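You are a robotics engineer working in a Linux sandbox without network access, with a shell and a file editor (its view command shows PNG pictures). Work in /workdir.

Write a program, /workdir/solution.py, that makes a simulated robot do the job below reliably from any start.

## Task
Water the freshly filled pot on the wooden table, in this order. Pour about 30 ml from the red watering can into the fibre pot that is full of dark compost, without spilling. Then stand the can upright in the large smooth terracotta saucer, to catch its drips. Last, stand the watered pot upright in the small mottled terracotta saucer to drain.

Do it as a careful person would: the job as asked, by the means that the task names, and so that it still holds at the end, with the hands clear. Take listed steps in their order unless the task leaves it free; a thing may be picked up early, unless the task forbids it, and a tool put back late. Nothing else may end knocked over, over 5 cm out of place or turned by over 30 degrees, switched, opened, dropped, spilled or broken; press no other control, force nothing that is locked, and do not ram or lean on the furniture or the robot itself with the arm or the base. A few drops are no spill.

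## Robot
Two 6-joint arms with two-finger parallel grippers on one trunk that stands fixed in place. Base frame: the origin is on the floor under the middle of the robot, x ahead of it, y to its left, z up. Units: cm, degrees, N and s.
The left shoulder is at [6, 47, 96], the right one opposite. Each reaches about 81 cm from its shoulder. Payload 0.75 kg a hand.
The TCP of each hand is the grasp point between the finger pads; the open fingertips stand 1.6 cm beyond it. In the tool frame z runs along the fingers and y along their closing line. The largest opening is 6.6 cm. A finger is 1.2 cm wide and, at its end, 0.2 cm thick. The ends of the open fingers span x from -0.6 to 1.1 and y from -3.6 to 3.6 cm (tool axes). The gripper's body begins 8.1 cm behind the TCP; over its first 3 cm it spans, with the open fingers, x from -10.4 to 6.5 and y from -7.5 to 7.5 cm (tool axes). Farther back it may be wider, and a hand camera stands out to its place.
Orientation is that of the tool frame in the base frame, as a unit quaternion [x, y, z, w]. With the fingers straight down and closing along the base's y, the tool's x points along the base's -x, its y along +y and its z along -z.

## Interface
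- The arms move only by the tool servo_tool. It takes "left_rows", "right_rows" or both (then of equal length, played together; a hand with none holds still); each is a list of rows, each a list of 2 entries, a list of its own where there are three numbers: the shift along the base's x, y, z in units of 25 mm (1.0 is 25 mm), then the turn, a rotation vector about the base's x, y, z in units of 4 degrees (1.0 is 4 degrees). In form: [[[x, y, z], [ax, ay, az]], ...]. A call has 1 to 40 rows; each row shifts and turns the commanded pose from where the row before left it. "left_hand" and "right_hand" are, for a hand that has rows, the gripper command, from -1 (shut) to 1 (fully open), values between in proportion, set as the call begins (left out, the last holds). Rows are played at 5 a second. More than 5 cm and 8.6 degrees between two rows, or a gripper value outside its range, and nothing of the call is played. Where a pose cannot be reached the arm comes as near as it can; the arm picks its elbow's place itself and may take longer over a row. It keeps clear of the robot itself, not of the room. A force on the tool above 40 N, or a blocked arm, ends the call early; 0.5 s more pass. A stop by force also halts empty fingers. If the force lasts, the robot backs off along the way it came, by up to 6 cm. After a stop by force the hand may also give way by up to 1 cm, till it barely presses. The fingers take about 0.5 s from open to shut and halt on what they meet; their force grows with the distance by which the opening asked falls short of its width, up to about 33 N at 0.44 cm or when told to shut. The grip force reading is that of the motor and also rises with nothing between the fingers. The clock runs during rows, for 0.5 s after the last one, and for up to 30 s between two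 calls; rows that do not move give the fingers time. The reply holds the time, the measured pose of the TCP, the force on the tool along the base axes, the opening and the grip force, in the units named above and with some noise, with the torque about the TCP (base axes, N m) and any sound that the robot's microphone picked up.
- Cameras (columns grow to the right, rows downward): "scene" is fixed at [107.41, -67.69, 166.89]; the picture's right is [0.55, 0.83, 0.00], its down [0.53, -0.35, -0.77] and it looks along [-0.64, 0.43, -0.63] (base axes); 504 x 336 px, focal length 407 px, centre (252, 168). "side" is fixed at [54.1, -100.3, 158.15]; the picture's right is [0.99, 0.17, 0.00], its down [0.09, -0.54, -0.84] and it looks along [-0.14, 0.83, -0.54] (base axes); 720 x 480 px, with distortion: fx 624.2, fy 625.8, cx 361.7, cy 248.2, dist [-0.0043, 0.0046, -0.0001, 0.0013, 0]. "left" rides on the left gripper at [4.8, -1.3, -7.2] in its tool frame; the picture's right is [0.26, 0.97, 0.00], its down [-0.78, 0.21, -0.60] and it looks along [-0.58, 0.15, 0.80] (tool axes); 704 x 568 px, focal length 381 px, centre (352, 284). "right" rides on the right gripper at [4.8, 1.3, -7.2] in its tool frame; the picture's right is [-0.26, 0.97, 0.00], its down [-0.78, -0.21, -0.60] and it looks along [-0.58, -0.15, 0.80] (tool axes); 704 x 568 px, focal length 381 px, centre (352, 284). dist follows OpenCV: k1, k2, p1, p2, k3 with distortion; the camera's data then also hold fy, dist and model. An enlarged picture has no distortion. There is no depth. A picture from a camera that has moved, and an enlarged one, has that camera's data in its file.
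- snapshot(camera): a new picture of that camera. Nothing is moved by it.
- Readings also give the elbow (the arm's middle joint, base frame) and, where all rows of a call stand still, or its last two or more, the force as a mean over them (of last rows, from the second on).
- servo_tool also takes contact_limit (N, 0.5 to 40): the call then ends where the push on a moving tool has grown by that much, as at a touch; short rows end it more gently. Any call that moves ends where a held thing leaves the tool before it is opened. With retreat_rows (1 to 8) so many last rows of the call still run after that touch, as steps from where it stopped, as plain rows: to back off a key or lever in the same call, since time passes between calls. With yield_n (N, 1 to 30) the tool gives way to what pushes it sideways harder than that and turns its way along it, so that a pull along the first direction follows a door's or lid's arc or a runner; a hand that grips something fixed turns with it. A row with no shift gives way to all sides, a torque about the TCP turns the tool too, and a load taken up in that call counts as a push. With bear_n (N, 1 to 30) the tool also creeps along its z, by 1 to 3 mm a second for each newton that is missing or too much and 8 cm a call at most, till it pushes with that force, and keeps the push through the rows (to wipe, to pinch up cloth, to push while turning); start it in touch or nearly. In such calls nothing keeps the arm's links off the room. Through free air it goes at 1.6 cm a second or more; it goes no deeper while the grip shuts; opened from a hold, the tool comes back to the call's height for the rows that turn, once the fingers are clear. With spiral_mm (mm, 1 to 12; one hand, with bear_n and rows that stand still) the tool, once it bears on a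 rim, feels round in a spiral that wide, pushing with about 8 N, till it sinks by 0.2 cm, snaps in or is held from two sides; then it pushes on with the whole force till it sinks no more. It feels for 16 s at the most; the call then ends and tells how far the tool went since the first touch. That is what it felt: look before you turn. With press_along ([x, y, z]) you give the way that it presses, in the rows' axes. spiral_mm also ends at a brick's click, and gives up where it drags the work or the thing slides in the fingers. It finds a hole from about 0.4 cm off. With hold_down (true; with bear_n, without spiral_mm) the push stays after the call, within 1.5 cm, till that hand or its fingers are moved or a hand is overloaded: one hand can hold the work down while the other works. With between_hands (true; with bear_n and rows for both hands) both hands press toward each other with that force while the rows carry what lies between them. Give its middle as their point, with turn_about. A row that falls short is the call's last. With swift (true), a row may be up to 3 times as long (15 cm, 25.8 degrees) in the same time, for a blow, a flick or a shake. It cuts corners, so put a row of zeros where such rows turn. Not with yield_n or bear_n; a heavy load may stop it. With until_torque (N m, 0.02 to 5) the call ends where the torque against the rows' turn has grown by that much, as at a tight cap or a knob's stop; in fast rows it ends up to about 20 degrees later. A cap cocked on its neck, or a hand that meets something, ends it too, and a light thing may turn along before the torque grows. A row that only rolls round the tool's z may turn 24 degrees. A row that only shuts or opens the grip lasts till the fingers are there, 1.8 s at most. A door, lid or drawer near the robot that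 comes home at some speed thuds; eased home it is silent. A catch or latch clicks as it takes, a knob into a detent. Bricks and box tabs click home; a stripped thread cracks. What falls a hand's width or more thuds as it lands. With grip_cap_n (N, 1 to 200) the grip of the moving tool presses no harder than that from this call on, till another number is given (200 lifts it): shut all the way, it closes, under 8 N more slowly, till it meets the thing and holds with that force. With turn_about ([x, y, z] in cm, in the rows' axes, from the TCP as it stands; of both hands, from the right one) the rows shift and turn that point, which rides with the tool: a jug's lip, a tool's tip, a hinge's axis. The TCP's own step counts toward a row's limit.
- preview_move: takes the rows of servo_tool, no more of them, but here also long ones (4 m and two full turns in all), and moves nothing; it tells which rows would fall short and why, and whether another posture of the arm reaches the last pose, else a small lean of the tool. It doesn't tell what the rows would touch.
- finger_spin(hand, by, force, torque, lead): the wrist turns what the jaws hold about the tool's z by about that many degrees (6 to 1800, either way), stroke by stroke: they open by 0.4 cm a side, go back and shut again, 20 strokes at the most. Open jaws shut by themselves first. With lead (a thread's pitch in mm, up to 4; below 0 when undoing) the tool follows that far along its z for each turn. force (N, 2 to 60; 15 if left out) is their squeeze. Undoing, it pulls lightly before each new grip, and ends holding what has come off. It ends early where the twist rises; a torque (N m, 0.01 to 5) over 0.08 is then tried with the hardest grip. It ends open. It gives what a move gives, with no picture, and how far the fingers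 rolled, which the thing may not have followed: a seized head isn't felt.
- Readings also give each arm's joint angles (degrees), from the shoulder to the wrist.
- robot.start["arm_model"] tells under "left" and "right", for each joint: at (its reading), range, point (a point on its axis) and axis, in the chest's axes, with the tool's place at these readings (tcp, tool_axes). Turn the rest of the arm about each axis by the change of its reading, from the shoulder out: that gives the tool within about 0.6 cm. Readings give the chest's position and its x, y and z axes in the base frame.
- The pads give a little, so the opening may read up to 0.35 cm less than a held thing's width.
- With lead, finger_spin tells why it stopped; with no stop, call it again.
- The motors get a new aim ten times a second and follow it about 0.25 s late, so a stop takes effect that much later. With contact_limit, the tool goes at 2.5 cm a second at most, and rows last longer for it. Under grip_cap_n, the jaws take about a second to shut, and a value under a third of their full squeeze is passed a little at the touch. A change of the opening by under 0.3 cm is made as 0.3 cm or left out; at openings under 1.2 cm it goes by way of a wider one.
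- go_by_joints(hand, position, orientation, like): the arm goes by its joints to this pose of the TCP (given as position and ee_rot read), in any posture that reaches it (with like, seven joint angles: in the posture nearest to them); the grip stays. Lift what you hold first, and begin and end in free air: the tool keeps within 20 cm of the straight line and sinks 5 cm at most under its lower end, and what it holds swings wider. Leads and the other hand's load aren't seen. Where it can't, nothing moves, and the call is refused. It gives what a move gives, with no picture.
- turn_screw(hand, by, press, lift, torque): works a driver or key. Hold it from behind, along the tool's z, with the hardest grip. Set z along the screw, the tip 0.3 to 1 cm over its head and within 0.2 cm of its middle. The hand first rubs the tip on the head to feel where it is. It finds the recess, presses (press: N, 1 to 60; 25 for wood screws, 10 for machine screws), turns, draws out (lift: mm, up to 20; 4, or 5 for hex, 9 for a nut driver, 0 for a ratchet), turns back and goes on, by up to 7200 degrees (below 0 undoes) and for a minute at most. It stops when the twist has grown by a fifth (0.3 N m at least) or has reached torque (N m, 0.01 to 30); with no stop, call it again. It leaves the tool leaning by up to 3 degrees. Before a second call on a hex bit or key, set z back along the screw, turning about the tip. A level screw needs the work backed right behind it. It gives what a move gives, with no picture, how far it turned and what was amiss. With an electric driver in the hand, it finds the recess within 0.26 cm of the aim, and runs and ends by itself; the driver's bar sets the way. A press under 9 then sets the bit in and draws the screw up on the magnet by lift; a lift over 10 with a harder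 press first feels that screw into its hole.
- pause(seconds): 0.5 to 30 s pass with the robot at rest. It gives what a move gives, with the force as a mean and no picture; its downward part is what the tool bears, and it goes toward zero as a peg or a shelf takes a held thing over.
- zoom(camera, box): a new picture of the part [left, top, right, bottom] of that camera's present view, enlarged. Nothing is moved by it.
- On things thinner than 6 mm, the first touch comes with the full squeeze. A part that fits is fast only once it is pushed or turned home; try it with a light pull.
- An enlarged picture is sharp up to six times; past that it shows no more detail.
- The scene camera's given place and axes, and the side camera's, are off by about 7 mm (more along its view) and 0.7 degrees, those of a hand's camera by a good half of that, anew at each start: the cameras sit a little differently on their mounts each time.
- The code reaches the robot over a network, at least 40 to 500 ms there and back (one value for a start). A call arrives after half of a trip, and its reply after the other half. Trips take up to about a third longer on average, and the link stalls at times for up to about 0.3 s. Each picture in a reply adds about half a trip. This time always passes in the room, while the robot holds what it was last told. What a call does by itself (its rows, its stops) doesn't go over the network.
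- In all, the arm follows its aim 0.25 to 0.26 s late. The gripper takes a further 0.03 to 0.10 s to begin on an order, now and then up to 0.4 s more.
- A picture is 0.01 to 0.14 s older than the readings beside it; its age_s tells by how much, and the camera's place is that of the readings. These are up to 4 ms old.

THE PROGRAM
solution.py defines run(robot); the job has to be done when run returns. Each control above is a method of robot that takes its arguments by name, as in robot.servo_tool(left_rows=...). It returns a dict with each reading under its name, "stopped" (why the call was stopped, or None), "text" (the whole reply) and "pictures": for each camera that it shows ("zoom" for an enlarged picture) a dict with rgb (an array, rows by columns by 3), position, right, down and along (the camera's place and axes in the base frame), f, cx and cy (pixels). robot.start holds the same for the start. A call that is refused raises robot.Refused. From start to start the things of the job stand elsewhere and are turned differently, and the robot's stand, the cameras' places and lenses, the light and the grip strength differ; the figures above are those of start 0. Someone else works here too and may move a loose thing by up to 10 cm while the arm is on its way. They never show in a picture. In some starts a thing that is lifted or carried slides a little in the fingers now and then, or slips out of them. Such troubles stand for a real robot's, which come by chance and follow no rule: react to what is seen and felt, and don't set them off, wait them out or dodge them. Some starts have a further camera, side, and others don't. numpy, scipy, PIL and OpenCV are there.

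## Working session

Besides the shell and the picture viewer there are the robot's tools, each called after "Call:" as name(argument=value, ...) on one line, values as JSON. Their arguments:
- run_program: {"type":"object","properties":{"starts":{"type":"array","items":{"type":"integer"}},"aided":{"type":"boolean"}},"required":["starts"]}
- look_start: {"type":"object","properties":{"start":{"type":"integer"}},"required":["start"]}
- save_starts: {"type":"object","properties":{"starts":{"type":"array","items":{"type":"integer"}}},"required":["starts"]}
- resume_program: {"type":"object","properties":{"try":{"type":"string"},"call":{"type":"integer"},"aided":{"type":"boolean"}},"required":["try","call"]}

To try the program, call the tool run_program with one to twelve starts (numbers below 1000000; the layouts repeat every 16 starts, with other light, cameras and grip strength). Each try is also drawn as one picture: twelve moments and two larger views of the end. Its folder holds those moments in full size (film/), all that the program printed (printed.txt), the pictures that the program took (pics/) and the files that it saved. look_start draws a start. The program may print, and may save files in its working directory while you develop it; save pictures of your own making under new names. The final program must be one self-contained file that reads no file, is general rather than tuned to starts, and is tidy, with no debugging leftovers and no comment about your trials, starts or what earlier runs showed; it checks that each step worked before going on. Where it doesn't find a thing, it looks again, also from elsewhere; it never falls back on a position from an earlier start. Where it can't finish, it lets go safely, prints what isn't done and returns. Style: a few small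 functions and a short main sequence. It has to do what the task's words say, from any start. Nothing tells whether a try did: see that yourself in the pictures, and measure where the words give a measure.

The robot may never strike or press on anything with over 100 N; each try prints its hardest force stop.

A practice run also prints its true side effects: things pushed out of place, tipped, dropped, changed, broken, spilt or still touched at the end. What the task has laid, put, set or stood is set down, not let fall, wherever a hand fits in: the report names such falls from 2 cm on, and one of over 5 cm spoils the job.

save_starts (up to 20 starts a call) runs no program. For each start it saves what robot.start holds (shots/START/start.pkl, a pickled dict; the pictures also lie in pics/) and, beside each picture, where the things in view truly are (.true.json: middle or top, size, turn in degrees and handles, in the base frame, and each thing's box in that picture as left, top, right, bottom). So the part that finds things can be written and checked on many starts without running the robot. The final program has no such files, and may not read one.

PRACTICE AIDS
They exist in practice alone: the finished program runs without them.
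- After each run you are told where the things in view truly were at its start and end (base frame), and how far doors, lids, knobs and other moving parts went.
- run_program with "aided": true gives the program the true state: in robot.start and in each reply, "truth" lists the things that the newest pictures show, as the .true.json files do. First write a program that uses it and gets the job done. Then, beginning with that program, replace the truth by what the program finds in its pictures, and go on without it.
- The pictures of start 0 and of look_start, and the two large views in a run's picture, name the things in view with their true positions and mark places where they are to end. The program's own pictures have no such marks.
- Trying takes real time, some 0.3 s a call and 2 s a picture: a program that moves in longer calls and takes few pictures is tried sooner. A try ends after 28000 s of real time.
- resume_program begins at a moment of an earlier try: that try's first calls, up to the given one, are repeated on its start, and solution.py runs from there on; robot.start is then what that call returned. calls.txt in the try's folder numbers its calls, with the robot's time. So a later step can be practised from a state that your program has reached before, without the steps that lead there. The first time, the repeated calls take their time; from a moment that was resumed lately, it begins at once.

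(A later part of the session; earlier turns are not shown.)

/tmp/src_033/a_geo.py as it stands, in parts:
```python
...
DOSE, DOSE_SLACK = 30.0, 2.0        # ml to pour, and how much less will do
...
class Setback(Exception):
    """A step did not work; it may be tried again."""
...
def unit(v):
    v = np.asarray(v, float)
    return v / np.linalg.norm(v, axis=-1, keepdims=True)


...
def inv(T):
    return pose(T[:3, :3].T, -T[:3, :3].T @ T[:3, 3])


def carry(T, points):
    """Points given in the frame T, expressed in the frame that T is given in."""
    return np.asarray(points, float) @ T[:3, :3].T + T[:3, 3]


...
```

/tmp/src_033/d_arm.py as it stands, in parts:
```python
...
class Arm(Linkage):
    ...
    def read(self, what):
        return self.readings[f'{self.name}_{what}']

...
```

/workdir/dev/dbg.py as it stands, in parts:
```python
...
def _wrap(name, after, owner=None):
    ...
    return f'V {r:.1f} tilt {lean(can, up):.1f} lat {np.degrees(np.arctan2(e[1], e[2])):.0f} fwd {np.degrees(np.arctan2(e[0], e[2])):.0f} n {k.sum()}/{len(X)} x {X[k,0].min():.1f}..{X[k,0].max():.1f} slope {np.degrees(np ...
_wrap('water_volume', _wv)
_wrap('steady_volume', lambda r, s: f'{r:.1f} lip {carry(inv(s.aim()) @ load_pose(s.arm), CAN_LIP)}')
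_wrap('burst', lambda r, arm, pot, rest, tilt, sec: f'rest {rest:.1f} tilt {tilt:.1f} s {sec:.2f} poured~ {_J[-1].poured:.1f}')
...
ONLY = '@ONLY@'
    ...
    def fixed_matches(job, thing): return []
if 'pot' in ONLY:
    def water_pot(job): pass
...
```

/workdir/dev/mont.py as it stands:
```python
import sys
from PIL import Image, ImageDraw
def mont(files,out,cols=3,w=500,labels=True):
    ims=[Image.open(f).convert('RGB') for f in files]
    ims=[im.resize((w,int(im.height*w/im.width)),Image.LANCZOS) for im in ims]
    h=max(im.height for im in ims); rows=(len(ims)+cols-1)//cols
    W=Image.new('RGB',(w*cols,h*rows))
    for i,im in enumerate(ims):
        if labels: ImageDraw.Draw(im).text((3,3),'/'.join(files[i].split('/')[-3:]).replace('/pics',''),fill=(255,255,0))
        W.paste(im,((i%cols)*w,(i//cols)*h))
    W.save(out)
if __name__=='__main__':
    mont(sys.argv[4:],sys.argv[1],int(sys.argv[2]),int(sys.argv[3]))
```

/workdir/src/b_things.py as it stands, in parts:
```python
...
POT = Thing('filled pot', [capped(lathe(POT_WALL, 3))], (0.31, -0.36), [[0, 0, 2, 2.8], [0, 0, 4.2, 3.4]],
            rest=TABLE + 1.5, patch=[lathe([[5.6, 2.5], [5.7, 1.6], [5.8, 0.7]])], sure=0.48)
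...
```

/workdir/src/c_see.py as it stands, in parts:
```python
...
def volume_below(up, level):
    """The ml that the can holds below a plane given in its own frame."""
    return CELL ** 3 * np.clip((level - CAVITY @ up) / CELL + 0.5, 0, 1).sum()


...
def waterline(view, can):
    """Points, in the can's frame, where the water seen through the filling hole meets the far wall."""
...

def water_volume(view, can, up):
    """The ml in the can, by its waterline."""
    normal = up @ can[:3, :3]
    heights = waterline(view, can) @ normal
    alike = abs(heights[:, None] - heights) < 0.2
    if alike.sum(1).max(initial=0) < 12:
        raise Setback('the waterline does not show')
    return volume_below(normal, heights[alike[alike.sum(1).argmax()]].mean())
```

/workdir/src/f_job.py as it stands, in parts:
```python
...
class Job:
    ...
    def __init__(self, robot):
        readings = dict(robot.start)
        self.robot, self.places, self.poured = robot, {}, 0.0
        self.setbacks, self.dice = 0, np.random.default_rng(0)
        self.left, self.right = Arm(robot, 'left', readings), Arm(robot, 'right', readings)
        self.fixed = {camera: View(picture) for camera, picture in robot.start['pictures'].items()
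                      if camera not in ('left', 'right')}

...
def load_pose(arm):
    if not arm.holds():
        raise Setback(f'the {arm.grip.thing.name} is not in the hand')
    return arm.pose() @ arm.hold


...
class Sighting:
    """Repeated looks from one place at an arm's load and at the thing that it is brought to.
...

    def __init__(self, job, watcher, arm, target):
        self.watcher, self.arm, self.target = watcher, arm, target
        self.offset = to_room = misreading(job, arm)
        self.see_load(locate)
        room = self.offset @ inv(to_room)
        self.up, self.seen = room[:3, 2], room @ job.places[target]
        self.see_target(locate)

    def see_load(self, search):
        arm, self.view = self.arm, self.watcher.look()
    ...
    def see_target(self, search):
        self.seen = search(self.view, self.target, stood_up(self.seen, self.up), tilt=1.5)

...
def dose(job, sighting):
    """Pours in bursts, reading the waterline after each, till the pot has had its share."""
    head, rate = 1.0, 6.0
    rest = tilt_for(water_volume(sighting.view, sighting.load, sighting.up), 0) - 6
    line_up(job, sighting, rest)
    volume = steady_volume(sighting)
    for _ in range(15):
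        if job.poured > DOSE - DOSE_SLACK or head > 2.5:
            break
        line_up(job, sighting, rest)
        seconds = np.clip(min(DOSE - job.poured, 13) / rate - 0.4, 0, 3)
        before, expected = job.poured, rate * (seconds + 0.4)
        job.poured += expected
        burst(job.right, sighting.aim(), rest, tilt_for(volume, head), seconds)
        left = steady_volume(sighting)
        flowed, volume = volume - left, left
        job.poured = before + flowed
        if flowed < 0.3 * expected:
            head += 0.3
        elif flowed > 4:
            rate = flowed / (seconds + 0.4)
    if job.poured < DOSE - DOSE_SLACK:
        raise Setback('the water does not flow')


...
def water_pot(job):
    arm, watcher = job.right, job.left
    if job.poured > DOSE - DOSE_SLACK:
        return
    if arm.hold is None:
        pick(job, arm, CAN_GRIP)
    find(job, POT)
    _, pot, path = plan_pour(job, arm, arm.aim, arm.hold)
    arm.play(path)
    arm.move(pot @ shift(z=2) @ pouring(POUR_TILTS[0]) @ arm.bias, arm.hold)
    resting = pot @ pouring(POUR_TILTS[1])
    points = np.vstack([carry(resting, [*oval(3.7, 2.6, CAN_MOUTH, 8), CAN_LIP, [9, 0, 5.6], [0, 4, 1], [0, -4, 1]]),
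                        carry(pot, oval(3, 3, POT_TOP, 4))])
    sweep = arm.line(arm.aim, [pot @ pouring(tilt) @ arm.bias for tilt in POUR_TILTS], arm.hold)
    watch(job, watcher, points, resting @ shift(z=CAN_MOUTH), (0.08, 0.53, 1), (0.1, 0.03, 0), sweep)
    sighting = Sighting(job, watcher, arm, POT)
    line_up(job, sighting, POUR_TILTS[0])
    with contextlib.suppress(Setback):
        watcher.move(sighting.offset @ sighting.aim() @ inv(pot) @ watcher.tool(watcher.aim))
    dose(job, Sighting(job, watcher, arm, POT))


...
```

```bash
cd /workdir; grep -E "see#.*waterin|water_volume|bring" runs/028_start123/log.txt | sed -n '8,60p' | cut -c1-170; diff runs/028_start123/solution.py solution.py | head -150
```

```text
  73.3 bring err [ 0.04 -0.24 -0.08 -0.7   0.04  0.1 ] width 0.61
  73.3   see#35 waterin [ 46.19 -11.23  92.01] ypr [95.7 19.3  8.3] [0.89, 0.89, 0.89, 0.89, 0.89, 0.89, 0.89] off 0.3 d 42 T
  79.9   see#36 waterin [ 47.32 -11.92  91.74] ypr [90.3 15.4  0.8] [0.28, 0.9, 0.9, 0.9, 0.9, 0.9, 0.9, 0.9, 0.9] off 3.5 d 138 L
  79.9   see#37 waterin [ 48.51 -10.77  90.9 ] ypr [89.4 15.8  0.3] [0.92, 0.92, 0.92, 0.92, 0.92, 0.92, 0.92, 0.92, 0.92] off 1.7 d 107 L
  79.9   see#38 waterin [ 45.72 -11.33  91.78] ypr [95.5 19.2  8.4] [0.37, 0.51, 0.19, 0.37, 0.43, 0.41, 0.88, 0.88, 0.88, 0.88, 0.88, 0.88, 0.88, 0.88] off 2.2 d 45 L
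  79.9 water_volume V 261.1 tilt 15.6 lat 30 fwd 27 n 33/33 x -4.2..-1.3 slope 0.9
  87.2 bring err [ 0.02 -0.12 -0.13 -0.34 -0.22 -0.16] width 0.61
  87.2   see#39 waterin [ 46.22 -12.52  93.47] ypr [95.7 28.1  7.4] [0.81, 0.81, 0.81, 0.81, 0.81, 0.81, 0.82] off 0.2 d 44 T
  87.2   see#40 waterin [ 46.2  -12.49  93.53] ypr [95.5 28.2  7.3] [0.85, 0.85, 0.85, 0.85, 0.85, 0.85, 0.85] off 0.1 d 44 T
  87.2 water_volume V 258.5 tilt 24.6 lat 29 fwd 18 n 45/47 x -4.1..0.0 slope -1.1
  87.2   see#41 waterin [ 46.19 -12.45  93.53] ypr [95.5 28.   7.3] [0.82, 0.83, 0.82, 0.83, 0.82, 0.82, 0.83] off 0.0 d 44 T
  87.2 water_volume V 258.6 tilt 24.4 lat 29 fwd 18 n 45/47 x -4.2..-0.0 slope -1.0
  98.5   see#42 waterin [ 45.86 -12.58  92.92] ypr [96.3 28.6  8.4] [0.79, 0.72, 0.79, 0.76, 0.79, 0.79, 0.75] off 0.1 d 45 T
  98.5 water_volume V 255.8 tilt 25.1 lat 28 fwd 17 n 44/46 x -4.0..0.1 slope -0.4
  98.5   see#43 waterin [ 45.83 -12.59  92.98] ypr [96.3 28.6  8.4] [0.81, 0.81, 0.81, 0.79, 0.82, 0.81, 0.81] off 0.1 d 45 T
  98.5 water_volume V 256.6 tilt 25.0 lat 28 fwd 17 n 43/45 x -3.9..0.1 slope 0.0
 107.8   see#44 waterin [ 45.94 -12.56  93.17] ypr [96.1 28.7  8.2] [0.79, 0.72, 0.79, 0.75, 0.79, 0.79, 0.75] off 0.0 d 45 T
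 107.8 water_volume V 246.6 tilt 25.1 lat 29 fwd 17 n 44/46 x -3.9..0.2 slope -0.2
 107.8   see#45 waterin [ 45.92 -12.59  93.17] ypr [96.1 28.7  8.2] [0.8, 0.76, 0.8, 0.73, 0.81, 0.81, 0.76] off 0.0 d 45 T
 107.8 water_volume V 248.4 tilt 25.1 lat 29 fwd 17 n 42/44 x -3.9..0.0 slope 0.0
 107.8   see#46 waterin [ 45.98 -12.61  93.16] ypr [96.3 28.5  8.1] [0.76, 0.75, 0.72, 0.72, 0.83, 0.82, 0.77] off 0.1 d 45 T
 107.8 water_volume V 246.0 tilt 24.9 lat 28 fwd 17 n 44/46 x -4.0..0.1 slope -1.1
 107.8   see#47 waterin [ 45.93 -12.62  93.23] ypr [96.1 28.6  8.2] [0.81, 0.79, 0.8, 0.79, 0.81, 0.81, 0.79] off 0.1 d 45 T
 107.8 water_volume V 247.9 tilt 25.0 lat 29 fwd 17 n 43/45 x -4.0..0.1 slope -0.3
 107.8   see#48 waterin [ 45.93 -12.65  93.2 ] ypr [96.3 28.4  8.2] [0.83, 0.79, 0.83, 0.79, 0.83, 0.83, 0.79] off 0.0 d 45 T
 107.8 water_volume V 250.7 tilt 24.8 lat 29 fwd 17 n 43/45 x -4.0..0.1 slope -0.7
 124.7   see#49 waterin [ 46.55 -13.07  92.05] ypr [97.8 27.4  9.1] [0.81, 0.82, 0.81, 0.72, 0.81, 0.81, 0.74] off 1.4 d 46 T
 124.7 water_volume V 238.3 tilt 24.1 lat 29 fwd 18 n 45/48 x -4.4..-0.1 slope -3.2
 124.7   see#50 waterin [ 46.49 -13.07  92.08] ypr [97.8 27.4  9.1] [0.81, 0.8, 0.78, 0.81, 0.77, 0.76, 0.81] off 0.1 d 46 T
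 124.7 water_volume V 239.2 tilt 24.1 lat 29 fwd 18 n 44/47 x -4.4..-0.0 slope -3.1
 130.1 bring err [ 0.1  -0.06  0.15  0.08 -0.11 -0.22] width 0.61
 130.1   see#51 waterin [ 46.34 -12.43  93.66] ypr [96.8 28.2  8.2] [0.76, 0.77, 0.76, 0.75, 0.76, 0.75, 0.76] off 0.4 d 45 T
 139.3   see#52 waterin [ 46.55 -12.82  92.46] ypr [97.2 28.3  8.6] [0.79, 0.8, 0.79, 0.8, 0.79, 0.78, 0.8] off 0.8 d 46 T
 139.3 water_volume V 236.1 tilt 24.9 lat 29 fwd 17 n 44/49 x -4.2..0.2 slope -4.2
 139.3   see#53 waterin [ 46.53 -12.75  92.61] ypr [97.3 28.1  8.5] [0.75, 0.75, 0.75, 0.75, 0.75, 0.75, 0.75] off 0.2 d 46 T
 139.3 water_volume V 232.9 tilt 24.7 lat 29 fwd 18 n 45/50 x -4.2..0.2 slope -4.3
 139.3   see#54 waterin [ 46.5  -12.78  92.65] ypr [97.3 28.1  8.6] [0.75, 0.75, 0.75, 0.75, 0.75, 0.75, 0.75] off 0.1 d 46 T
 139.3 water_volume V 232.9 tilt 24.7 lat 29 fwd 18 n 45/49 x -4.2..0.1 slope -4.2
 145.9 bring err [ 0.1  -0.06 -0.04 -0.08  0.04  0.06] width 0.61
 145.9   see#55 waterin [ 46.37 -12.47  93.19] ypr [97.2 28.3  8.4] [0.77, 0.78, 0.77, 0.77, 0.77, 0.77, 0.77] off 0.1 d 45 T
 153.9   see#56 waterin [ 46.41 -12.48  92.93] ypr [97.4 28.1  8.5] [0.72, 0.72, 0.72, 0.72, 0.72, 0.71, 0.72] off 0.1 d 46 T
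 153.9 water_volume V 217.4 tilt 24.7 lat 29 fwd 18 n 47/49 x -4.3..0.2 slope -4.7
 153.9   see#57 waterin [ 46.45 -12.59  92.83] ypr [97.4 28.2  8.6] [0.75, 0.75, 0.75, 0.75, 0.75, 0.75, 0.75] off 0.1 d 46 T
 153.9 water_volume V 220.3 tilt 24.8 lat 29 fwd 18 n 44/49 x -4.2..0.3 slope -5.1
 153.9   see#58 waterin [ 46.39 -12.56  92.95] ypr [97.4 28.   8.6] [0.76, 0.76, 0.76, 0.76, 0.76, 0.76, 0.76] off 0.1 d 46 T
 153.9 water_volume V 219.1 tilt 24.6 lat 29 fwd 18 n 45/48 x -4.3..0.2 slope -4.6
 153.9   see#59 waterin [ 46.39 -12.57  93.06] ypr [97.3 28.2  8.5] [0.78, 0.78, 0.78, 0.78, 0.78, 0.78, 0.78] off 0.1 d 46 T
 153.9 water_volume V 214.3 tilt 24.7 lat 29 fwd 18 n 48/49 x -4.3..0.2 slope -4.8
 153.9   see#60 waterin [ 46.4  -12.64  93.03] ypr [97.3 28.2  8.6] [0.76, 0.76, 0.76, 0.76, 0.76, 0.76, 0.76] off 0.1 d 46 T
 153.9 water_volume V 219.6 tilt 24.8 lat 29 fwd 18 n 47/49 x -4.3..0.1 slope -4.4
 185.7   see#65 waterin [ 35.41 -24.2   90.84] ypr [119.8   5.8   6.5] [0.13, 0.81, 0.25, 0.56, 0.81, 0.47, 0.81, 0.39, 0.09, 0.81, 0.18, 0.81, 0.1, 0.23, 0.81, 0.81, 0.8
 185.7   see#66 waterin [ 36.36 -22.64  89.79] ypr [119.2   6.2   5.9] [0.87, 0.87, 0.87, 0.87, 0.87, 0.87, 0.87, 0.87, 0.87] off 2.4 d 108 L
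 185.7   see#67 waterin [ 35.19 -22.32  92.77] ypr [122.8   2.8  13.1] [0.94, 0.94, 0.94, 0.94, 0.94, 0.94, 0.94, 0.94, 0.94] off 2.8 d 37 L
177c177,178
< CAN_RIM = oval(3.47, 2.38, 11.15, 72)[4:-3] - [0.03, 0, 0]
---
> CAN_RIMS = [oval(3.47, 2.38, 11.15, 72)[4:-3] - [0.03, 0, 0],       # of the filling hole and of the spout
>             carry(shift(16.5, 0, 14.12) @ turn(y=36), oval(0.43, 0.43, 0, 28))]
191,192c192,193
< SAUCER_WALL = np.array([[0, 6.3], [0.2, 6.5], [2.3, 7.35], [2.55, 7.5], [2.72, 7.45], [2.8, 7.3]])
< SAUCER_FLOOR = 0.28                         # height of the floor, as a share of the saucer's height
---
> SAUCER_RIM = np.array([[2.45, 7.42], [2.55, 7.5], [2.72, 7.45], [2.8, 7.3]])
> SAUCER_FLOOR = 0.305                        # height of the floor, as a share of the rim's
194,196c195,197
<     Thing(name, [capped(lathe(SAUCER_WALL * scale, 2))], (0.51, -0.39), np.c_[oval(6, 6, 1) * scale, [2] * 12],
<           patch=[lathe(np.array([[2.5, 7], [2.55, 5], [2.6, 2.5]]) * scale)], sure=0.45)
<     for name, scale in (('large saucer', 1.004), ('small saucer', 0.752)))
---
>     Thing(name, [capped(lathe(SAUCER_RIM * scale))], (0.51, -0.39), np.c_[oval(6, 6, 1) * scale, [2] * 12],
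>           patch=[lathe(np.array([[2.5, 7], [2.55, 5], [2.6, 2.5]]) * scale)], sure=sure)
>     for name, scale, sure in (('large saucer', 1.004, 0.72), ('small saucer', 0.752, 0.6)))
257a259,262
> def grown(mask, size):
>     return cv2.dilate(np.uint8(mask), np.ones((size, size))) > 0
> 
> 
289c294
<     """A vessel's rim where it cuts off the view of what is in it."""
---
>     """The rim of an opening where it cuts off the view of what is inside."""
291c296,297
<     front = np.sum(unit(points - points.mean(0)) * unit(view.eye - points), 1) > -0.1
---
>     spokes, to_eye = unit(points - points.mean(0)), unit(view.eye - points)
>     front = (np.sum(spokes * to_eye, 1) > -0.1) & (to_eye @ unit(np.cross(spokes[0], spokes[1])) > 0.2)
306c312
<     blind = np.where(cv2.dilate(np.uint8(hidden), np.ones((5, 5))), np.nan, 0)
---
>     blind = np.where(grown(hidden, 5), np.nan, 0)
308,309c314,316
<         redness = blind + np.maximum(view.rgb @ np.float32([1, -2, 1]), 0)
<         return [(whole, redness), (functools.partial(near_rim, view, CAN_RIM), -redness)]
---
>         redness, nearby = view.rgb @ np.float32([1, -2, 1]), grown(view.coloured(CAN), 7)
>         redness = blind + np.where(nearby, redness, np.maximum(redness, 0))
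>         return [(whole, redness)] + [(functools.partial(near_rim, view, rim), -redness) for rim in CAN_RIMS]
316c323,324
<     return [(whole, blind + cv2.GaussianBlur(view.rgb @ np.float32([200, -320, 80]), (0, 0), 0.7) / shine)]
---
>     clay = cv2.GaussianBlur(view.rgb @ np.float32([200, -320, 80]), (0, 0), 0.7) / shine
>     return [(whole, blind + clay + 40 * np.log(view.rgb[..., 0] + 6))]
361c369
<     return T, matched.sum() / max(np.sum(matched | ~blocked), 0.4 * len(offset))
---
>     return T, matched.sum() / max(np.sum(matched | ~blocked), 0.35 * len(offset))
463c471
<     handle = cv2.dilate(view.cover(CAN.grids[1:2], can), np.ones((7, 7)))
---
>     handle = grown(view.cover(CAN.grids[1:2], can), 7)
698,699c706,707
< POT_GRIP = Grip(POT, [(turn(z=angle) @ shift(-0.3, 0, 3.6) @ turn(y=132), abs(angle) / 100)
<                       for angle in range(-75, 76, 15)],
---
> POT_GRIP = Grip(POT, [(turn(z=angle) @ shift(-0.3, 0, 3.6) @ turn(y=132 - flatter), abs(angle) / 100 + flatter / 4)
>                       for angle in range(-75, 76, 15) for flatter in (0, 10)],
708c716
<     return shift(-1.1, 0, max(POT_TOP + 2.6, 2.2 - carry(T, [5.9, 0, 0])[2])) @ T
---
>     return shift(-2.4, 0, max(POT_TOP + 2.6, 2.2 - carry(T, [5.9, 0, 0])[2])) @ T
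731c739
<     if room < 2.5 or strain > 1.5:
---
>     if room < 2.5 or strain > job.most_strain():
836c844
<             if arm.strain(q) > 1.5:
---
>             if arm.strain(q) > job.most_strain():
856a865,867
> 
>     def aside(q):
>         return np.clip(job.dice.normal(q, 15), *(arm.range + [5, -5]).T)
859c870,871
<     for way in ([], [first], [last], [first, last], [first, arm.parked, last]):
---
>     detours = [[aside(arm.aim), first, last, aside(goal)] for _ in range(40 * job.setbacks)]
>     for way in ([], [first], [last], [first, last], [first, arm.parked, last], *detours):
884a897,900
>     def most_strain(self):
>         """Awkward postures are put up with once the easy ones have failed."""
>         return 1.5 + 0.4 * self.setbacks
> 
920c936,937
<     T, score = best_near(view, thing, last, tilt)
---
>     still, moved = fit(view, thing, last, (0.25, 0.25, 0.25, 0.5, 0.5, 0.5)), best_near(view, thing, last, tilt)
>     T, score = still if still[1] > moved[1] - 0.05 else moved
1080c1097
<             self.view.hidden |= cv2.dilate(self.view.cover(POT.grids, self.load), np.ones((9, 9))) > 0
---
>             self.view.hidden |= grown(self.view.cover(POT.grids, self.load), 9)
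1184d1200
<     withdraw(job)
1188c1204
<     return shift(z=SAUCER_FLOOR * saucer.size[2])
---
>     return shift(z=SAUCER_FLOOR * saucer.middle[2])
1211d1226
<     withdraw(job)
1280,1281c1295,1296
<     """Tries the step a few times; tells why it failed, or None."""
<     for job.setbacks in range(6):
---
>     """Tries the step a few times, now and then with a fresh grasp; tells why it failed, or None."""
>     for job.setbacks in range(7):
1288c1303
<                 go_back(job)
---
>                 (put_back if job.setbacks in (2, 4) else go_back)(job)
1299a1315
>         attempt(job, put_back if trouble else withdraw)
1301d1316
<             attempt(job, put_back)
1350c1365
<         T = _last.get('T', guess); print(_now(), f'  see#{view.n} {thing.name[:7]}', _show(T), _last['all'][1::2], 'off %.1f d %.0f' % (distance(T, guess), view.depth(T[:3, 3])), tag)
---
>         T = _last.get('T', guess); print(_now(), f'  see#{view.n} {thing.name[:7]}', _show(T), '%.2f/%d' % (_fit(view, thing, T, (.01,) * 6)[1], len(_last['all'])), 'off %.1f d %.0f' % (distance(T, guess), view.depth(T[:3, 3])), tag)
1387c1402
< ONLY = ''
---
> ONLY = 'noside'
1396a1412,1447
> if 'miss' in ONLY:
>     _pouring = pouring
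>     def pouring(tilt):
>         key = tuple(np.round((_J[-1].places[POT][:2, 3] - [48.7, 0.4]) / 5).astype(int).tolist())
>         return shift(*{(2, 1): (-12, 0), (0, 2): (0, 6.5), (1, 1): (0, 0), (1, 0): (1.5, 0), (2, 2): (-3, 0)}.get(key, (0, 0))) @ _pouring(tilt)
>     _B = [0]
>     def burst(arm, pot, rest, tilt, seconds):
>         tilts = [*np.linspace(rest, tilt, 7), *[tilt] * 3]
>         arm.play([arm.line(arm.aim, [pot @ pouring(angle)], arm.hold)[-1] for angle in tilts])
>         job = _J[-1]; _B[0] += 1
>         for cam in ('left', 'side'):
>             if cam == 'left': im = job.robot.snapshot(camera=cam)['pictures'][cam]['rgb']
>             else: im = enlarged(job, cam, SMALL_SAUCER, job.places[POT] @ shift(z=5)).raw['rgb']
>             cv2.imwrite(f'stream{_B[0]}_{cam}.png', np.array(im)[..., ::-1])
>         path = [arm.line(arm.aim, [pot @ pouring(angle)], arm.hold)[-1] for angle in np.linspace(tilt, rest, 6)[1:]]
>         arm.play(path + path[-1:] * 3); print(_now(), 'burst', tilt)
>     def stand_can(job): put_back(job)
>     def stand_pot(job): pass
> if 'cal' in ONLY:
>     _pouring = pouring; _wp = water_pot
>     def pouring(tilt): return shift(-14, 0) @ _pouring(tilt)
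```

```bash
cd /workdir; python3 dev/mont.py my/a.png 3 600 runs/035_start203/v028.jpg runs/035_start203/v030.jpg runs/035_start203/v035.jpg
```

```text
(no output)
```

View /workdir/my/a.png

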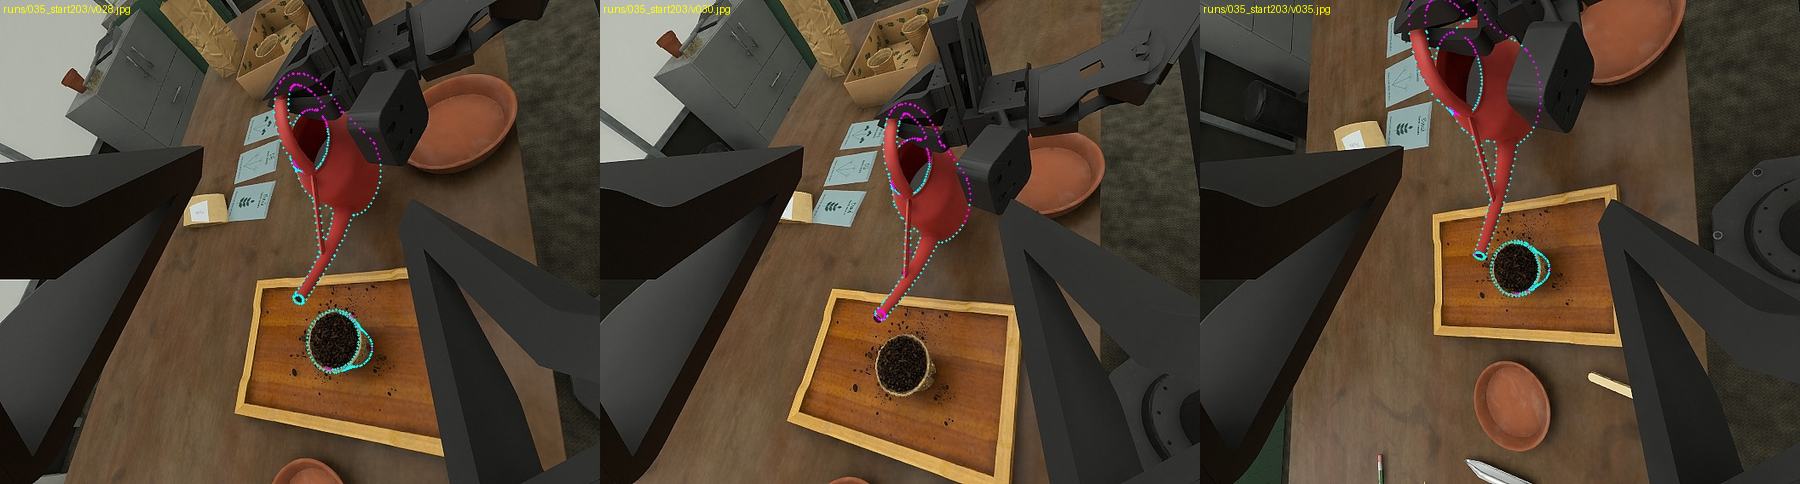

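```bash
cd /workdir; cp -r src /tmp/src_035; python3 - <<'EOF'
import re
def sub(f, a, b):
    s=open(f).read(); assert s.count(a)==1,(f,a,s.count(a)); open(f,'w').write(s.replace(a,b))
sub('src/c_see.py','''def water_volume(view, can, up):
    """The ml in the can, by its waterline."""
    normal = up @ can[:3, :3]
    heights = waterline(view, can) @ normal
    alike = abs(heights[:, None] - heights) < 0.2
    if alike.sum(1).max(initial=0) < 12:
        raise Setback('the waterline does not show')
    return volume_below(normal, heights[alike[alike.sum(1).argmax()]].mean())
''','''def level_points(view, can, up):
    """The waterline without its strays."""
    points = waterline(view, can)
    heights = carry(can, points) @ up
    alike = abs(heights[:, None] - heights) < 0.2
    if alike.sum(1).max(initial=0) < 12:
        raise Setback('the waterline does not show')
    return points[alike[alike.sum(1).argmax()]]


def water_volume(view, can, up):
    """The ml in the can, by its waterline."""
    normal = up @ can[:3, :3]
    return volume_below(normal, level_points(view, can, up).mean(0) @ normal)


def levelled(view, can, up):
    """The vertical, set right by the waterline where that clearly slopes against it."""
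    points, ahead = carry(can, level_points(view, can, up)), unit(np.cross(can[:3, 1], up))
    slope = np.polyfit(points @ ahead, points @ up, 1)[0]
    return unit(up - slope * ahead) if abs(slope) > np.radians(2.2) else up
''')
sub('src/f_job.py','''        self.watcher, self.arm, self.target = watcher, arm, target
        self.offset = to_room = misreading(job, arm)
        self.see_load(locate)
        room = self.offset @ inv(to_room)
        self.up, self.seen = room[:3, 2], room @ job.places[target]
        self.see_target(locate)
''','''        self.watcher, self.arm, self.target = watcher, arm, target
        to_room = misreading(job, arm)
        self.offset = to_room if offset is None else offset
        self.see_load(locate)
        room = self.offset @ inv(to_room)
        self.up, self.seen = room[:3, 2], room @ job.places[target]
        self.see_target(locate)
''')
sub('src/f_job.py','def __init__(self, job, watcher, arm, target):','def __init__(self, job, watcher, arm, target, offset=None):')
sub('src/f_job.py','dose(job, Sighting(job, watcher, arm, POT))','dose(job, Sighting(job, watcher, arm, POT, sighting.offset))')
sub('src/f_job.py','''    head, rate = 1.0, 6.0
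''','''    head, rate = 1.0, 6.0
    sighting.up = levelled(sighting.view, sighting.load, sighting.up)
''')
sub('src/f_job.py','seconds = np.clip(min(DOSE - job.poured, 13) / rate - 0.4, 0, 3)','seconds = np.clip(min(0.7 * (DOSE - job.poured) + 1.2, 13) / rate - 0.4, 0, 3)')
EOF
cat >> /tmp/x.py <<'EOF'
EOF
python3 - <<'EOF'
s=open('/workdir/dev/dbg.py').read()
s=s.replace("_wrap('water_volume', _wv)","_wrap('water_volume', _wv)\n_wrap('levelled', lambda r, view, can, up: 'by %.1f' % np.degrees(np.arccos(min(r @ up, 1))))")
s=s.replace("if 'pot' in ONLY:","""if 'nofix' in ONLY:
    def misreading(job, arm): return load_pose(arm) @ inv(arm.bias) @ inv(load_pose(arm))
if 'pot' in ONLY:""")
open('/workdir/dev/dbg.py','w').write(s)
EOF
./mk.sh nofix; cat dev/t44.py | head -40
```

```text
# replay pour sequences with the present track()
src=open('/workdir/dev/t41.py').read(); exec(src[:src.index("MODE=")]); exec(src[src.index("def seq("):src.index("def step(")])
for run in sys.argv[1:]:
    S,up,tool=seq(run); last=None; groups=[[]]; sc=[]; off=[]; sl=[]; t0=time.time()
    for n,vol in S:
        if n is None: groups.append([]); continue
        v,d=saved2(run,n); g,T0=d[CAN]; g=g if last is None else last[1]@inv(last[0])@g
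        T=(locate if last is None else track)(v,CAN,g); sc.append(fit(v,CAN,T,(.01,)*6)[1])
        if last is not None: off.append(distance(T,g))
        if vol and last is not None:
            groups[-1].append(water_volume(v,T,up)); X=waterline(v,T); h=X@(up@T[:3,:3]); k=abs(h-np.median(h))<.25; sl.append(np.degrees(np.polyfit(X[k,0],h[k],1)[0]))
        last=(T0,T)
    groups=[g for g in groups if g]; f=-np.diff([np.median(g) for g in groups])
    print('%-13s sc %.2f/%.2f off %.2f/%.2f slope %4.1f~%.1f sd %.1f'%(run,np.mean(sc),min(sc),np.mean(off),max(off),np.mean(sl),np.std(sl),np.sqrt(np.mean([np.var(g) for g in groups]))),'V0 %.0f'%np.median(groups[0]),f.round(1),'sum %.0f'%f.sum(),flush=True)
```

Call:
run_program(starts=[200,203,189,194,163,191,197,192])

```text
start 200: the program ran to its end; ended at 282 s after 167 calls; force stops 0; side effects: none; picture: runs/036_start200/film.png
truly, at the start (base frame, cm): small watering can middle [52.0, -20.3, 93.3], turned 90.0 degrees; filled fibre pot middle [48.7, 10.4, 89.5], turned 136.0 degrees; plant saucer middle [38.8, -8.9, 86.4], turned 0.0 degrees; plant saucer middle [53.7, 28.2, 86.0], turned -6.0 degrees; wooden plant label middle [37.9, 24.6, 85.7], turned 165.0 degrees; wooden plant label middle [38.0, 24.6, 85.5], turned 165.0 degrees; wooden plant label middle [37.9, 24.6, 85.3], turned 165.0 degrees; wooden plant label middle [37.9, 24.6, 85.1], turned 166.0 degrees; wooden pot tamper middle [37.0, 40.0, 88.3], turned 90.0 degrees; bamboo tray middle [51.6, 10.4, 86.1], turned 92.0 degrees; empty fibre pot middle [37.5, 50.0, 87.9], turned 150.0 degrees; steel seed scoop middle [55.5, 38.5, 85.4], turned -5.0 degrees
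truly, at the end (base frame, cm): small watering can middle [43.3, -8.8, 94.1], turned -173.0 degrees; filled fibre pot middle [53.8, 27.9, 88.5], turned 150.0 degrees; plant saucer middle [38.8, -8.9, 86.4], turned 0.0 degrees; plant saucer middle [53.7, 28.2, 86.0], turned -6.0 degrees; wooden pot tamper middle [37.0, 40.0, 88.3], turned 90.0 degrees; empty fibre pot middle [37.5, 50.0, 87.9], turned 150.0 degrees; wooden plant label middle [37.9, 24.6, 85.7], turned 165.0 degrees; kitchen roll middle [41.0, 66.0, 96.5], turned 90.0 degrees; lid middle [51.5, 57.5, 90.6], turned 90.0 degrees; steel seed scoop middle [55.5, 38.5, 85.4], turned -5.0 degrees; empty fibre pot middle [61.5, -35.0, 87.9], turned 130.0 degrees; jar of coriander seed middle [51.5, 57.5, 87.9], turned 90.0 degrees; bamboo tray middle [51.6, 10.4, 86.1], turned 92.0 degrees; plant label marked coriander middle [61.0, 50.0, 85.1], turned 102.0 degrees
 281.7 Done: 30 ml poured, and the can and the pot stand in their saucers.

start 203: the program ran to its end; ended at 290 s after 203 calls; force stops 0; side effects: none; picture: runs/036_start203/film.png
truly, at the start (base frame, cm): small watering can middle [54.3, -14.9, 93.3], turned -103.0 degrees; filled fibre pot middle [48.7, 10.4, 89.5], turned 136.0 degrees; plant saucer middle [37.2, -19.2, 86.4], turned -85.0 degrees; plant saucer middle [52.5, 28.2, 86.0], turned -101.0 degrees; plant mister middle [40.0, -83.0, 96.2], turned 30.0 degrees; wooden plant label middle [37.9, 24.6, 85.7], turned 165.0 degrees; wooden plant label middle [38.0, 24.6, 85.5], turned 165.0 degrees; wooden plant label middle [37.9, 24.6, 85.3], turned 165.0 degrees; wooden plant label middle [37.9, 24.6, 85.1], turned 166.0 degrees; bamboo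 tray middle [51.6, 10.4, 86.1], turned 92.0 degrees; wooden pot tamper middle [37.0, 40.0, 88.3], turned 90.0 degrees; bowl of vermiculite middle [57.0, -80.0, 87.5], turned 90.0 degrees
truly, at the end (base frame, cm): small watering can middle [36.0, -14.9, 94.1], turned -77.0 degrees; filled fibre pot middle [51.8, 28.3, 88.5], turned 161.0 degrees; plant saucer middle [37.2, -19.2, 86.4], turned -85.0 degrees; plant saucer middle [52.5, 28.2, 86.0], turned -101.0 degrees; wooden pot tamper middle [37.0, 40.0, 88.3], turned 90.0 degrees; empty fibre pot middle [37.5, 50.0, 87.9], turned 150.0 degrees; wooden plant label middle [37.9, 24.6, 85.7], turned 165.0 degrees; kitchen roll middle [41.0, 66.0, 96.5], turned 90.0 degrees; lid middle [51.5, 57.5, 90.6], turned 90.0 degrees; steel seed scoop middle [55.5, 38.5, 85.4], turned -5.0 degrees; empty fibre pot middle [61.5, -35.0, 87.9], turned 130.0 degrees; jar of coriander seed middle [51.5, 57.5, 87.9], turned 90.0 degrees; plant label marked coriander middle [61.0, 50.0, 85.1], turned 102.0 degrees; bamboo tray middle [51.6, 10.4, 86.1], turned 92.0 degrees
 168.6 Setback: the watering can does not come to rest over the large saucer.
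 290.1 Done: 29 ml poured, and the can and the pot stand in their saucers.

start 189: the program ran to its end; ended at 437 s after 297 calls; force stops 0; side effects: none; picture: runs/036_start189/film.png
truly, at the start (base frame, cm): small watering can middle [62.0, -25.3, 93.3], turned 90.0 degrees; filled fibre pot middle [58.7, 5.4, 89.5], turned 136.0 degrees; plant saucer middle [48.8, -22.6, 86.4], turned -1.0 degrees; plant saucer middle [60.0, 23.0, 86.0], turned 90.0 degrees; plant mister trigger middle [47.3, -89.5, 103.0], turned to -0.0 degrees (shut 0.0, open 20.0); wooden plant label middle [47.9, 19.6, 85.7], turned 165.0 degrees; wooden plant label middle [48.0, 19.6, 85.5], turned 165.0 degrees; wooden plant label middle [47.9, 19.6, 85.3], turned 165.0 degrees; wooden plant label middle [47.9, 19.6, 85.1], turned 166.0 degrees; plant mister middle [50.0, -88.0, 96.2], turned 30.0 degrees; wooden pot tamper middle [47.0, 35.0, 88.3], turned 90.0 degrees; bamboo tray middle [61.6, 5.4, 86.1], turned 92.0 degrees
truly, at the end (base frame, cm): small watering can middle [60.5, -28.2, 93.3], turned 88.0 degrees; filled fibre pot middle [58.7, 5.4, 89.5], turned 136.0 degrees; plant saucer middle [48.8, -22.6, 86.4], turned -1.0 degrees; plant saucer middle [60.0, 23.0, 86.0], turned 90.0 degrees; wooden pot tamper middle [47.0, 35.0, 88.3], turned 90.0 degrees; empty fibre pot middle [47.5, 45.0, 87.9], turned 150.0 degrees; wooden plant label middle [47.9, 19.6, 85.7], turned 165.0 degrees; steel seed scoop middle [65.5, 33.5, 85.4], turned -5.0 degrees
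truly, parts that move: plant mister trigger turns from 0 (shut) to 20 (open) degrees: -0 at the start, -0 to -0 on the way, -0 at the end
  77.2 Setback: the filled pot does not show where it should.
 126.6 Setback: the filled pot does not show where it should.
 154.2 Setback: the filled pot does not show where it should.
 236.0 Setback: the filled pot does not show where it should.
 275.2 Setback: the filled pot does not show where it should.
 360.8 Setback: the watering can does not show where it should.
 390.3 Setback: the watering can does not show where it should.
 437.1 Not done, as the watering can does not show where it should: watering the pot, standing the can in the large saucer, standing the pot in the small saucer.

start 194: the program ran to its end; ended at 264 s after 167 calls; force stops 0; side effects: none; picture: runs/036_start194/film.png
truly, at the start (base frame, cm): small watering can middle [66.9, -24.9, 93.3], turned -85.0 degrees; filled fibre pot middle [53.7, 0.5, 89.5], turned 136.0 degrees; plant saucer middle [42.4, -20.1, 86.4], turned 164.0 degrees; plant saucer middle [57.3, 19.3, 86.0], turned -164.0 degrees; wooden plant label middle [42.9, 14.6, 85.7], turned 165.0 degrees; wooden plant label middle [43.0, 14.6, 85.5], turned 165.0 degrees; wooden plant label middle [42.9, 14.6, 85.3], turned 165.0 degrees; wooden plant label middle [42.9, 14.6, 85.1], turned 166.0 degrees; plant mister trigger middle [42.4, -94.5, 103.0], turned to -0.0 degrees (shut 0.0, open 20.0); wooden pot tamper middle [42.0, 30.0, 88.3], turned 90.0 degrees; plant mister middle [45.0, -93.0, 96.2], turned 30.0 degrees; bamboo tray middle [56.6, 0.5, 86.1], turned 92.0 degrees; empty fibre pot middle [42.5, 40.0, 87.9], turned 150.0 degrees
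truly, at the end (base frame, cm): small watering can middle [38.2, -19.8, 94.1], turned -13.0 degrees; filled fibre pot middle [57.5, 19.5, 88.5], turned 153.0 degrees; plant saucer middle [42.4, -20.1, 86.4], turned 164.0 degrees; plant saucer middle [57.3, 19.3, 86.0], turned -164.0 degrees; kitchen roll middle [46.0, 56.0, 96.5], turned 90.0 degrees; empty fibre pot middle [42.5, 40.0, 87.9], turned 150.0 degrees; wooden pot tamper middle [42.0, 30.0, 88.3], turned 90.0 degrees; lid middle [56.5, 47.5, 90.6], turned 90.0 degrees; jar of coriander seed middle [56.5, 47.5, 87.9], turned 90.0 degrees; wooden plant label middle [42.9, 14.6, 85.7], turned 165.0 degrees; wooden plant label middle [43.0, 14.6, 85.5], turned 165.0 degrees; wooden plant label middle [42.9, 14.6, 85.3], turned 165.0 degrees; wooden plant label middle [42.9, 14.6, 85.1], turned 166.0 degrees; steel seed scoop middle [60.5, 28.5, 85.4], turned -5.0 degrees
truly, parts that move: plant mister trigger turns from 0 (shut) to 20 (open) degrees: -0 at the start, -0 to -0 on the way, -0 at the end
 263.9 Done: 36 ml poured, and the can and the pot stand in their saucers.

start 163: the program ran to its end; ended at 244 s after 157 calls; force stops 0; side effects: none; picture: runs/036_start163/film.png
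truly, at the start (base frame, cm): small watering can middle [62.0, -25.3, 93.3], turned 90.0 degrees; filled fibre pot middle [58.7, 5.4, 89.5], turned 136.0 degrees; plant saucer middle [46.9, -25.2, 86.4], turned 77.0 degrees; plant saucer middle [61.5, 24.6, 86.0], turned 8.0 degrees; wooden plant label middle [47.9, 19.6, 85.7], turned 165.0 degrees; wooden plant label middle [48.0, 19.6, 85.5], turned 165.0 degrees; wooden plant label middle [47.9, 19.6, 85.3], turned 165.0 degrees; wooden plant label middle [47.9, 19.6, 85.1], turned 166.0 degrees; plant mister middle [50.0, -88.0, 96.2], turned 30.0 degrees; wooden pot tamper middle [47.0, 35.0, 88.3], turned 90.0 degrees; bamboo tray middle [61.6, 5.4, 86.1], turned 92.0 degrees
truly, at the end (base frame, cm): small watering can middle [51.1, -26.6, 94.1], turned 161.0 degrees; filled fibre pot middle [61.2, 24.7, 88.5], turned 154.0 degrees; plant saucer middle [46.9, -25.2, 86.4], turned 77.0 degrees; plant saucer middle [61.5, 24.6, 86.0], turned 8.0 degrees; wooden pot tamper middle [47.0, 35.0, 88.3], turned 90.0 degrees; empty fibre pot middle [47.5, 45.0, 87.9], turned 150.0 degrees; kitchen roll middle [51.0, 61.0, 96.5], turned 90.0 degrees; wooden plant label middle [47.9, 19.6, 85.7], turned 165.0 degrees; lid middle [61.5, 52.5, 90.6], turned 90.0 degrees; jar of coriander seed middle [61.5, 52.5, 87.9], turned 90.0 degrees; steel seed scoop middle [65.5, 33.5, 85.4], turned -5.0 degrees
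 244.3 Done: 31 ml poured, and the can and the pot stand in their saucers.

start 191: the program ran to its end; ended at 263 s after 170 calls; force stops 0; side effects: none; picture: runs/036_start191/film.png
truly, at the start (base frame, cm): small watering can middle [63.2, -20.8, 93.3], turned -66.0 degrees; filled fibre pot middle [53.7, 5.4, 89.5], turned 136.0 degrees; plant saucer middle [40.4, -28.5, 86.4], turned -90.0 degrees; plant saucer middle [56.2, 24.2, 86.0], turned -172.0 degrees; wooden plant label middle [42.9, 19.6, 85.7], turned 165.0 degrees; wooden plant label middle [43.0, 19.6, 85.5], turned 165.0 degrees; wooden plant label middle [42.9, 19.6, 85.3], turned 165.0 degrees; wooden plant label middle [42.9, 19.6, 85.1], turned 166.0 degrees; plant mister middle [45.0, -88.0, 96.2], turned 30.0 degrees; wooden pot tamper middle [42.0, 35.0, 88.3], turned 90.0 degrees; bamboo tray middle [56.6, 5.4, 86.1], turned 92.0 degrees; empty fibre pot middle [42.5, 45.0, 87.9], turned 150.0 degrees
truly, at the end (base frame, cm): small watering can middle [36.2, -27.6, 94.1], turned -14.0 degrees; filled fibre pot middle [55.9, 24.3, 88.5], turned 150.0 degrees; plant saucer middle [40.4, -28.5, 86.4], turned -90.0 degrees; plant saucer middle [56.2, 24.2, 86.0], turned -172.0 degrees; wooden pot tamper middle [42.0, 35.0, 88.3], turned 90.0 degrees; empty fibre pot middle [42.5, 45.0, 87.9], turned 150.0 degrees; kitchen roll middle [46.0, 61.0, 96.5], turned 90.0 degrees; wooden plant label middle [42.9, 19.6, 85.7], turned 165.0 degrees; wooden plant label middle [43.0, 19.6, 85.5], turned 165.0 degrees; wooden plant label middle [42.9, 19.6, 85.3], turned 165.0 degrees; lid middle [56.5, 52.5, 90.6], turned 90.0 degrees; jar of coriander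 seed middle [56.5, 52.5, 87.9], turned 90.0 degrees; steel seed scoop middle [60.5, 33.5, 85.4], turned -5.0 degrees; empty fibre pot middle [66.5, -40.0, 87.9], turned 130.0 degrees
 263.1 Done: 29 ml poured, and the can and the pot stand in their saucers.

start 197: the program ran to its end; ended at 294 s after 161 calls; force stops 0; side effects: none; picture: runs/036_start197/film.png
truly, at the start (base frame, cm): small watering can middle [60.1, -20.5, 93.3], turned 103.0 degrees; filled fibre pot middle [53.7, 5.4, 89.5], turned 136.0 degrees; plant saucer middle [42.6, -13.9, 86.4], turned 175.0 degrees; plant saucer middle [55.0, 23.0, 86.0], turned 90.0 degrees; plant mister trigger middle [42.3, -89.5, 103.0], turned to -0.0 degrees (shut 0.0, open 20.0); plant mister middle [45.0, -88.0, 96.2], turned 30.0 degrees; wooden plant label middle [42.9, 19.6, 85.7], turned 165.0 degrees; wooden plant label middle [43.0, 19.6, 85.5], turned 165.0 degrees; wooden plant label middle [42.9, 19.6, 85.3], turned 165.0 degrees; wooden plant label middle [42.9, 19.6, 85.1], turned 166.0 degrees; wooden pot tamper middle [42.0, 35.0, 88.3], turned 90.0 degrees; bamboo tray middle [56.6, 5.4, 86.1], turned 92.0 degrees
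truly, at the end (base frame, cm): small watering can middle [47.0, -14.6, 94.1], turned 177.0 degrees; filled fibre pot middle [55.1, 23.4, 88.5], turned 137.0 degrees; plant saucer middle [42.6, -13.9, 86.4], turned 176.0 degrees; plant saucer middle [55.0, 23.0, 86.0], turned 90.0 degrees; wooden pot tamper middle [42.0, 35.0, 88.3], turned 90.0 degrees; empty fibre pot middle [42.5, 45.0, 87.9], turned 150.0 degrees; kitchen roll middle [46.0, 61.0, 96.5], turned 90.0 degrees; wooden plant label middle [42.9, 19.6, 85.7], turned 165.0 degrees; wooden plant label middle [43.0, 19.6, 85.5], turned 165.0 degrees; wooden plant label middle [42.9, 19.6, 85.3], turned 165.0 degrees; wooden plant label middle [42.9, 19.6, 85.1], turned 166.0 degrees; lid middle [56.5, 52.5, 90.6], turned 90.0 degrees; jar of coriander seed middle [56.5, 52.5, 87.9], turned 90.0 degrees; steel seed scoop middle [60.5, 33.5, 85.4], turned -5.0 degrees; empty fibre pot middle [66.5, -40.0, 87.9], turned 130.0 degrees
truly, parts that move: plant mister trigger turns from 0 (shut) to 20 (open) degrees: -0 at the start, -0 to -0 on the way, -0 at the end
 293.8 Done: 30 ml poured, and the can and the pot stand in their saucers.

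start 192: the program ran to its end; ended at 221 s after 150 calls; force stops 0; side effects: none; picture: runs/036_start192/film.png
truly, at the start (base frame, cm): small watering can middle [66.8, -15.3, 93.3], turned -114.0 degrees; filled fibre pot middle [58.7, 10.4, 89.5], turned 136.0 degrees; plant saucer middle [46.1, -28.2, 86.4], turned -178.0 degrees; plant saucer middle [58.6, 27.7, 86.0], turned -180.0 degrees; plant mister trigger middle [47.3, -84.5, 103.0], turned to -0.0 degrees (shut 0.0, open 20.0); plant mister middle [50.0, -83.0, 96.2], turned 30.0 degrees; wooden plant label middle [47.9, 24.6, 85.7], turned 165.0 degrees; wooden plant label middle [48.0, 24.6, 85.5], turned 165.0 degrees; wooden plant label middle [47.9, 24.6, 85.3], turned 165.0 degrees; wooden plant label middle [47.9, 24.6, 85.1], turned 166.0 degrees; wooden pot tamper middle [47.0, 40.0, 88.3], turned 90.0 degrees
truly, at the end (base frame, cm): small watering can middle [46.4, -24.0, 94.1], turned -87.0 degrees; filled fibre pot middle [58.7, 27.9, 88.5], turned 151.0 degrees; plant saucer middle [46.1, -28.2, 86.4], turned -178.0 degrees; plant saucer middle [58.6, 27.7, 86.0], turned -180.0 degrees; wooden pot tamper middle [47.0, 40.0, 88.3], turned 90.0 degrees; empty fibre pot middle [47.5, 50.0, 87.9], turned 150.0 degrees; wooden plant label middle [47.9, 24.6, 85.7], turned 165.0 degrees; wooden plant label middle [48.0, 24.6, 85.5], turned 165.0 degrees; wooden plant label middle [47.9, 24.6, 85.3], turned 165.0 degrees; wooden plant label middle [47.9, 24.6, 85.1], turned 166.0 degrees; kitchen roll middle [51.0, 66.0, 96.5], turned 90.0 degrees; lid middle [61.5, 57.5, 90.6], turned 90.0 degrees; steel seed scoop middle [65.5, 38.5, 85.4], turned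 -5.0 degrees
truly, parts that move: plant mister trigger turns from 0 (shut) to 20 (open) degrees: -0 at the start, -0 to -0 on the way, -0 at the end
 220.6 Done: 29 ml poured, and the can and the pot stand in their saucers.
```

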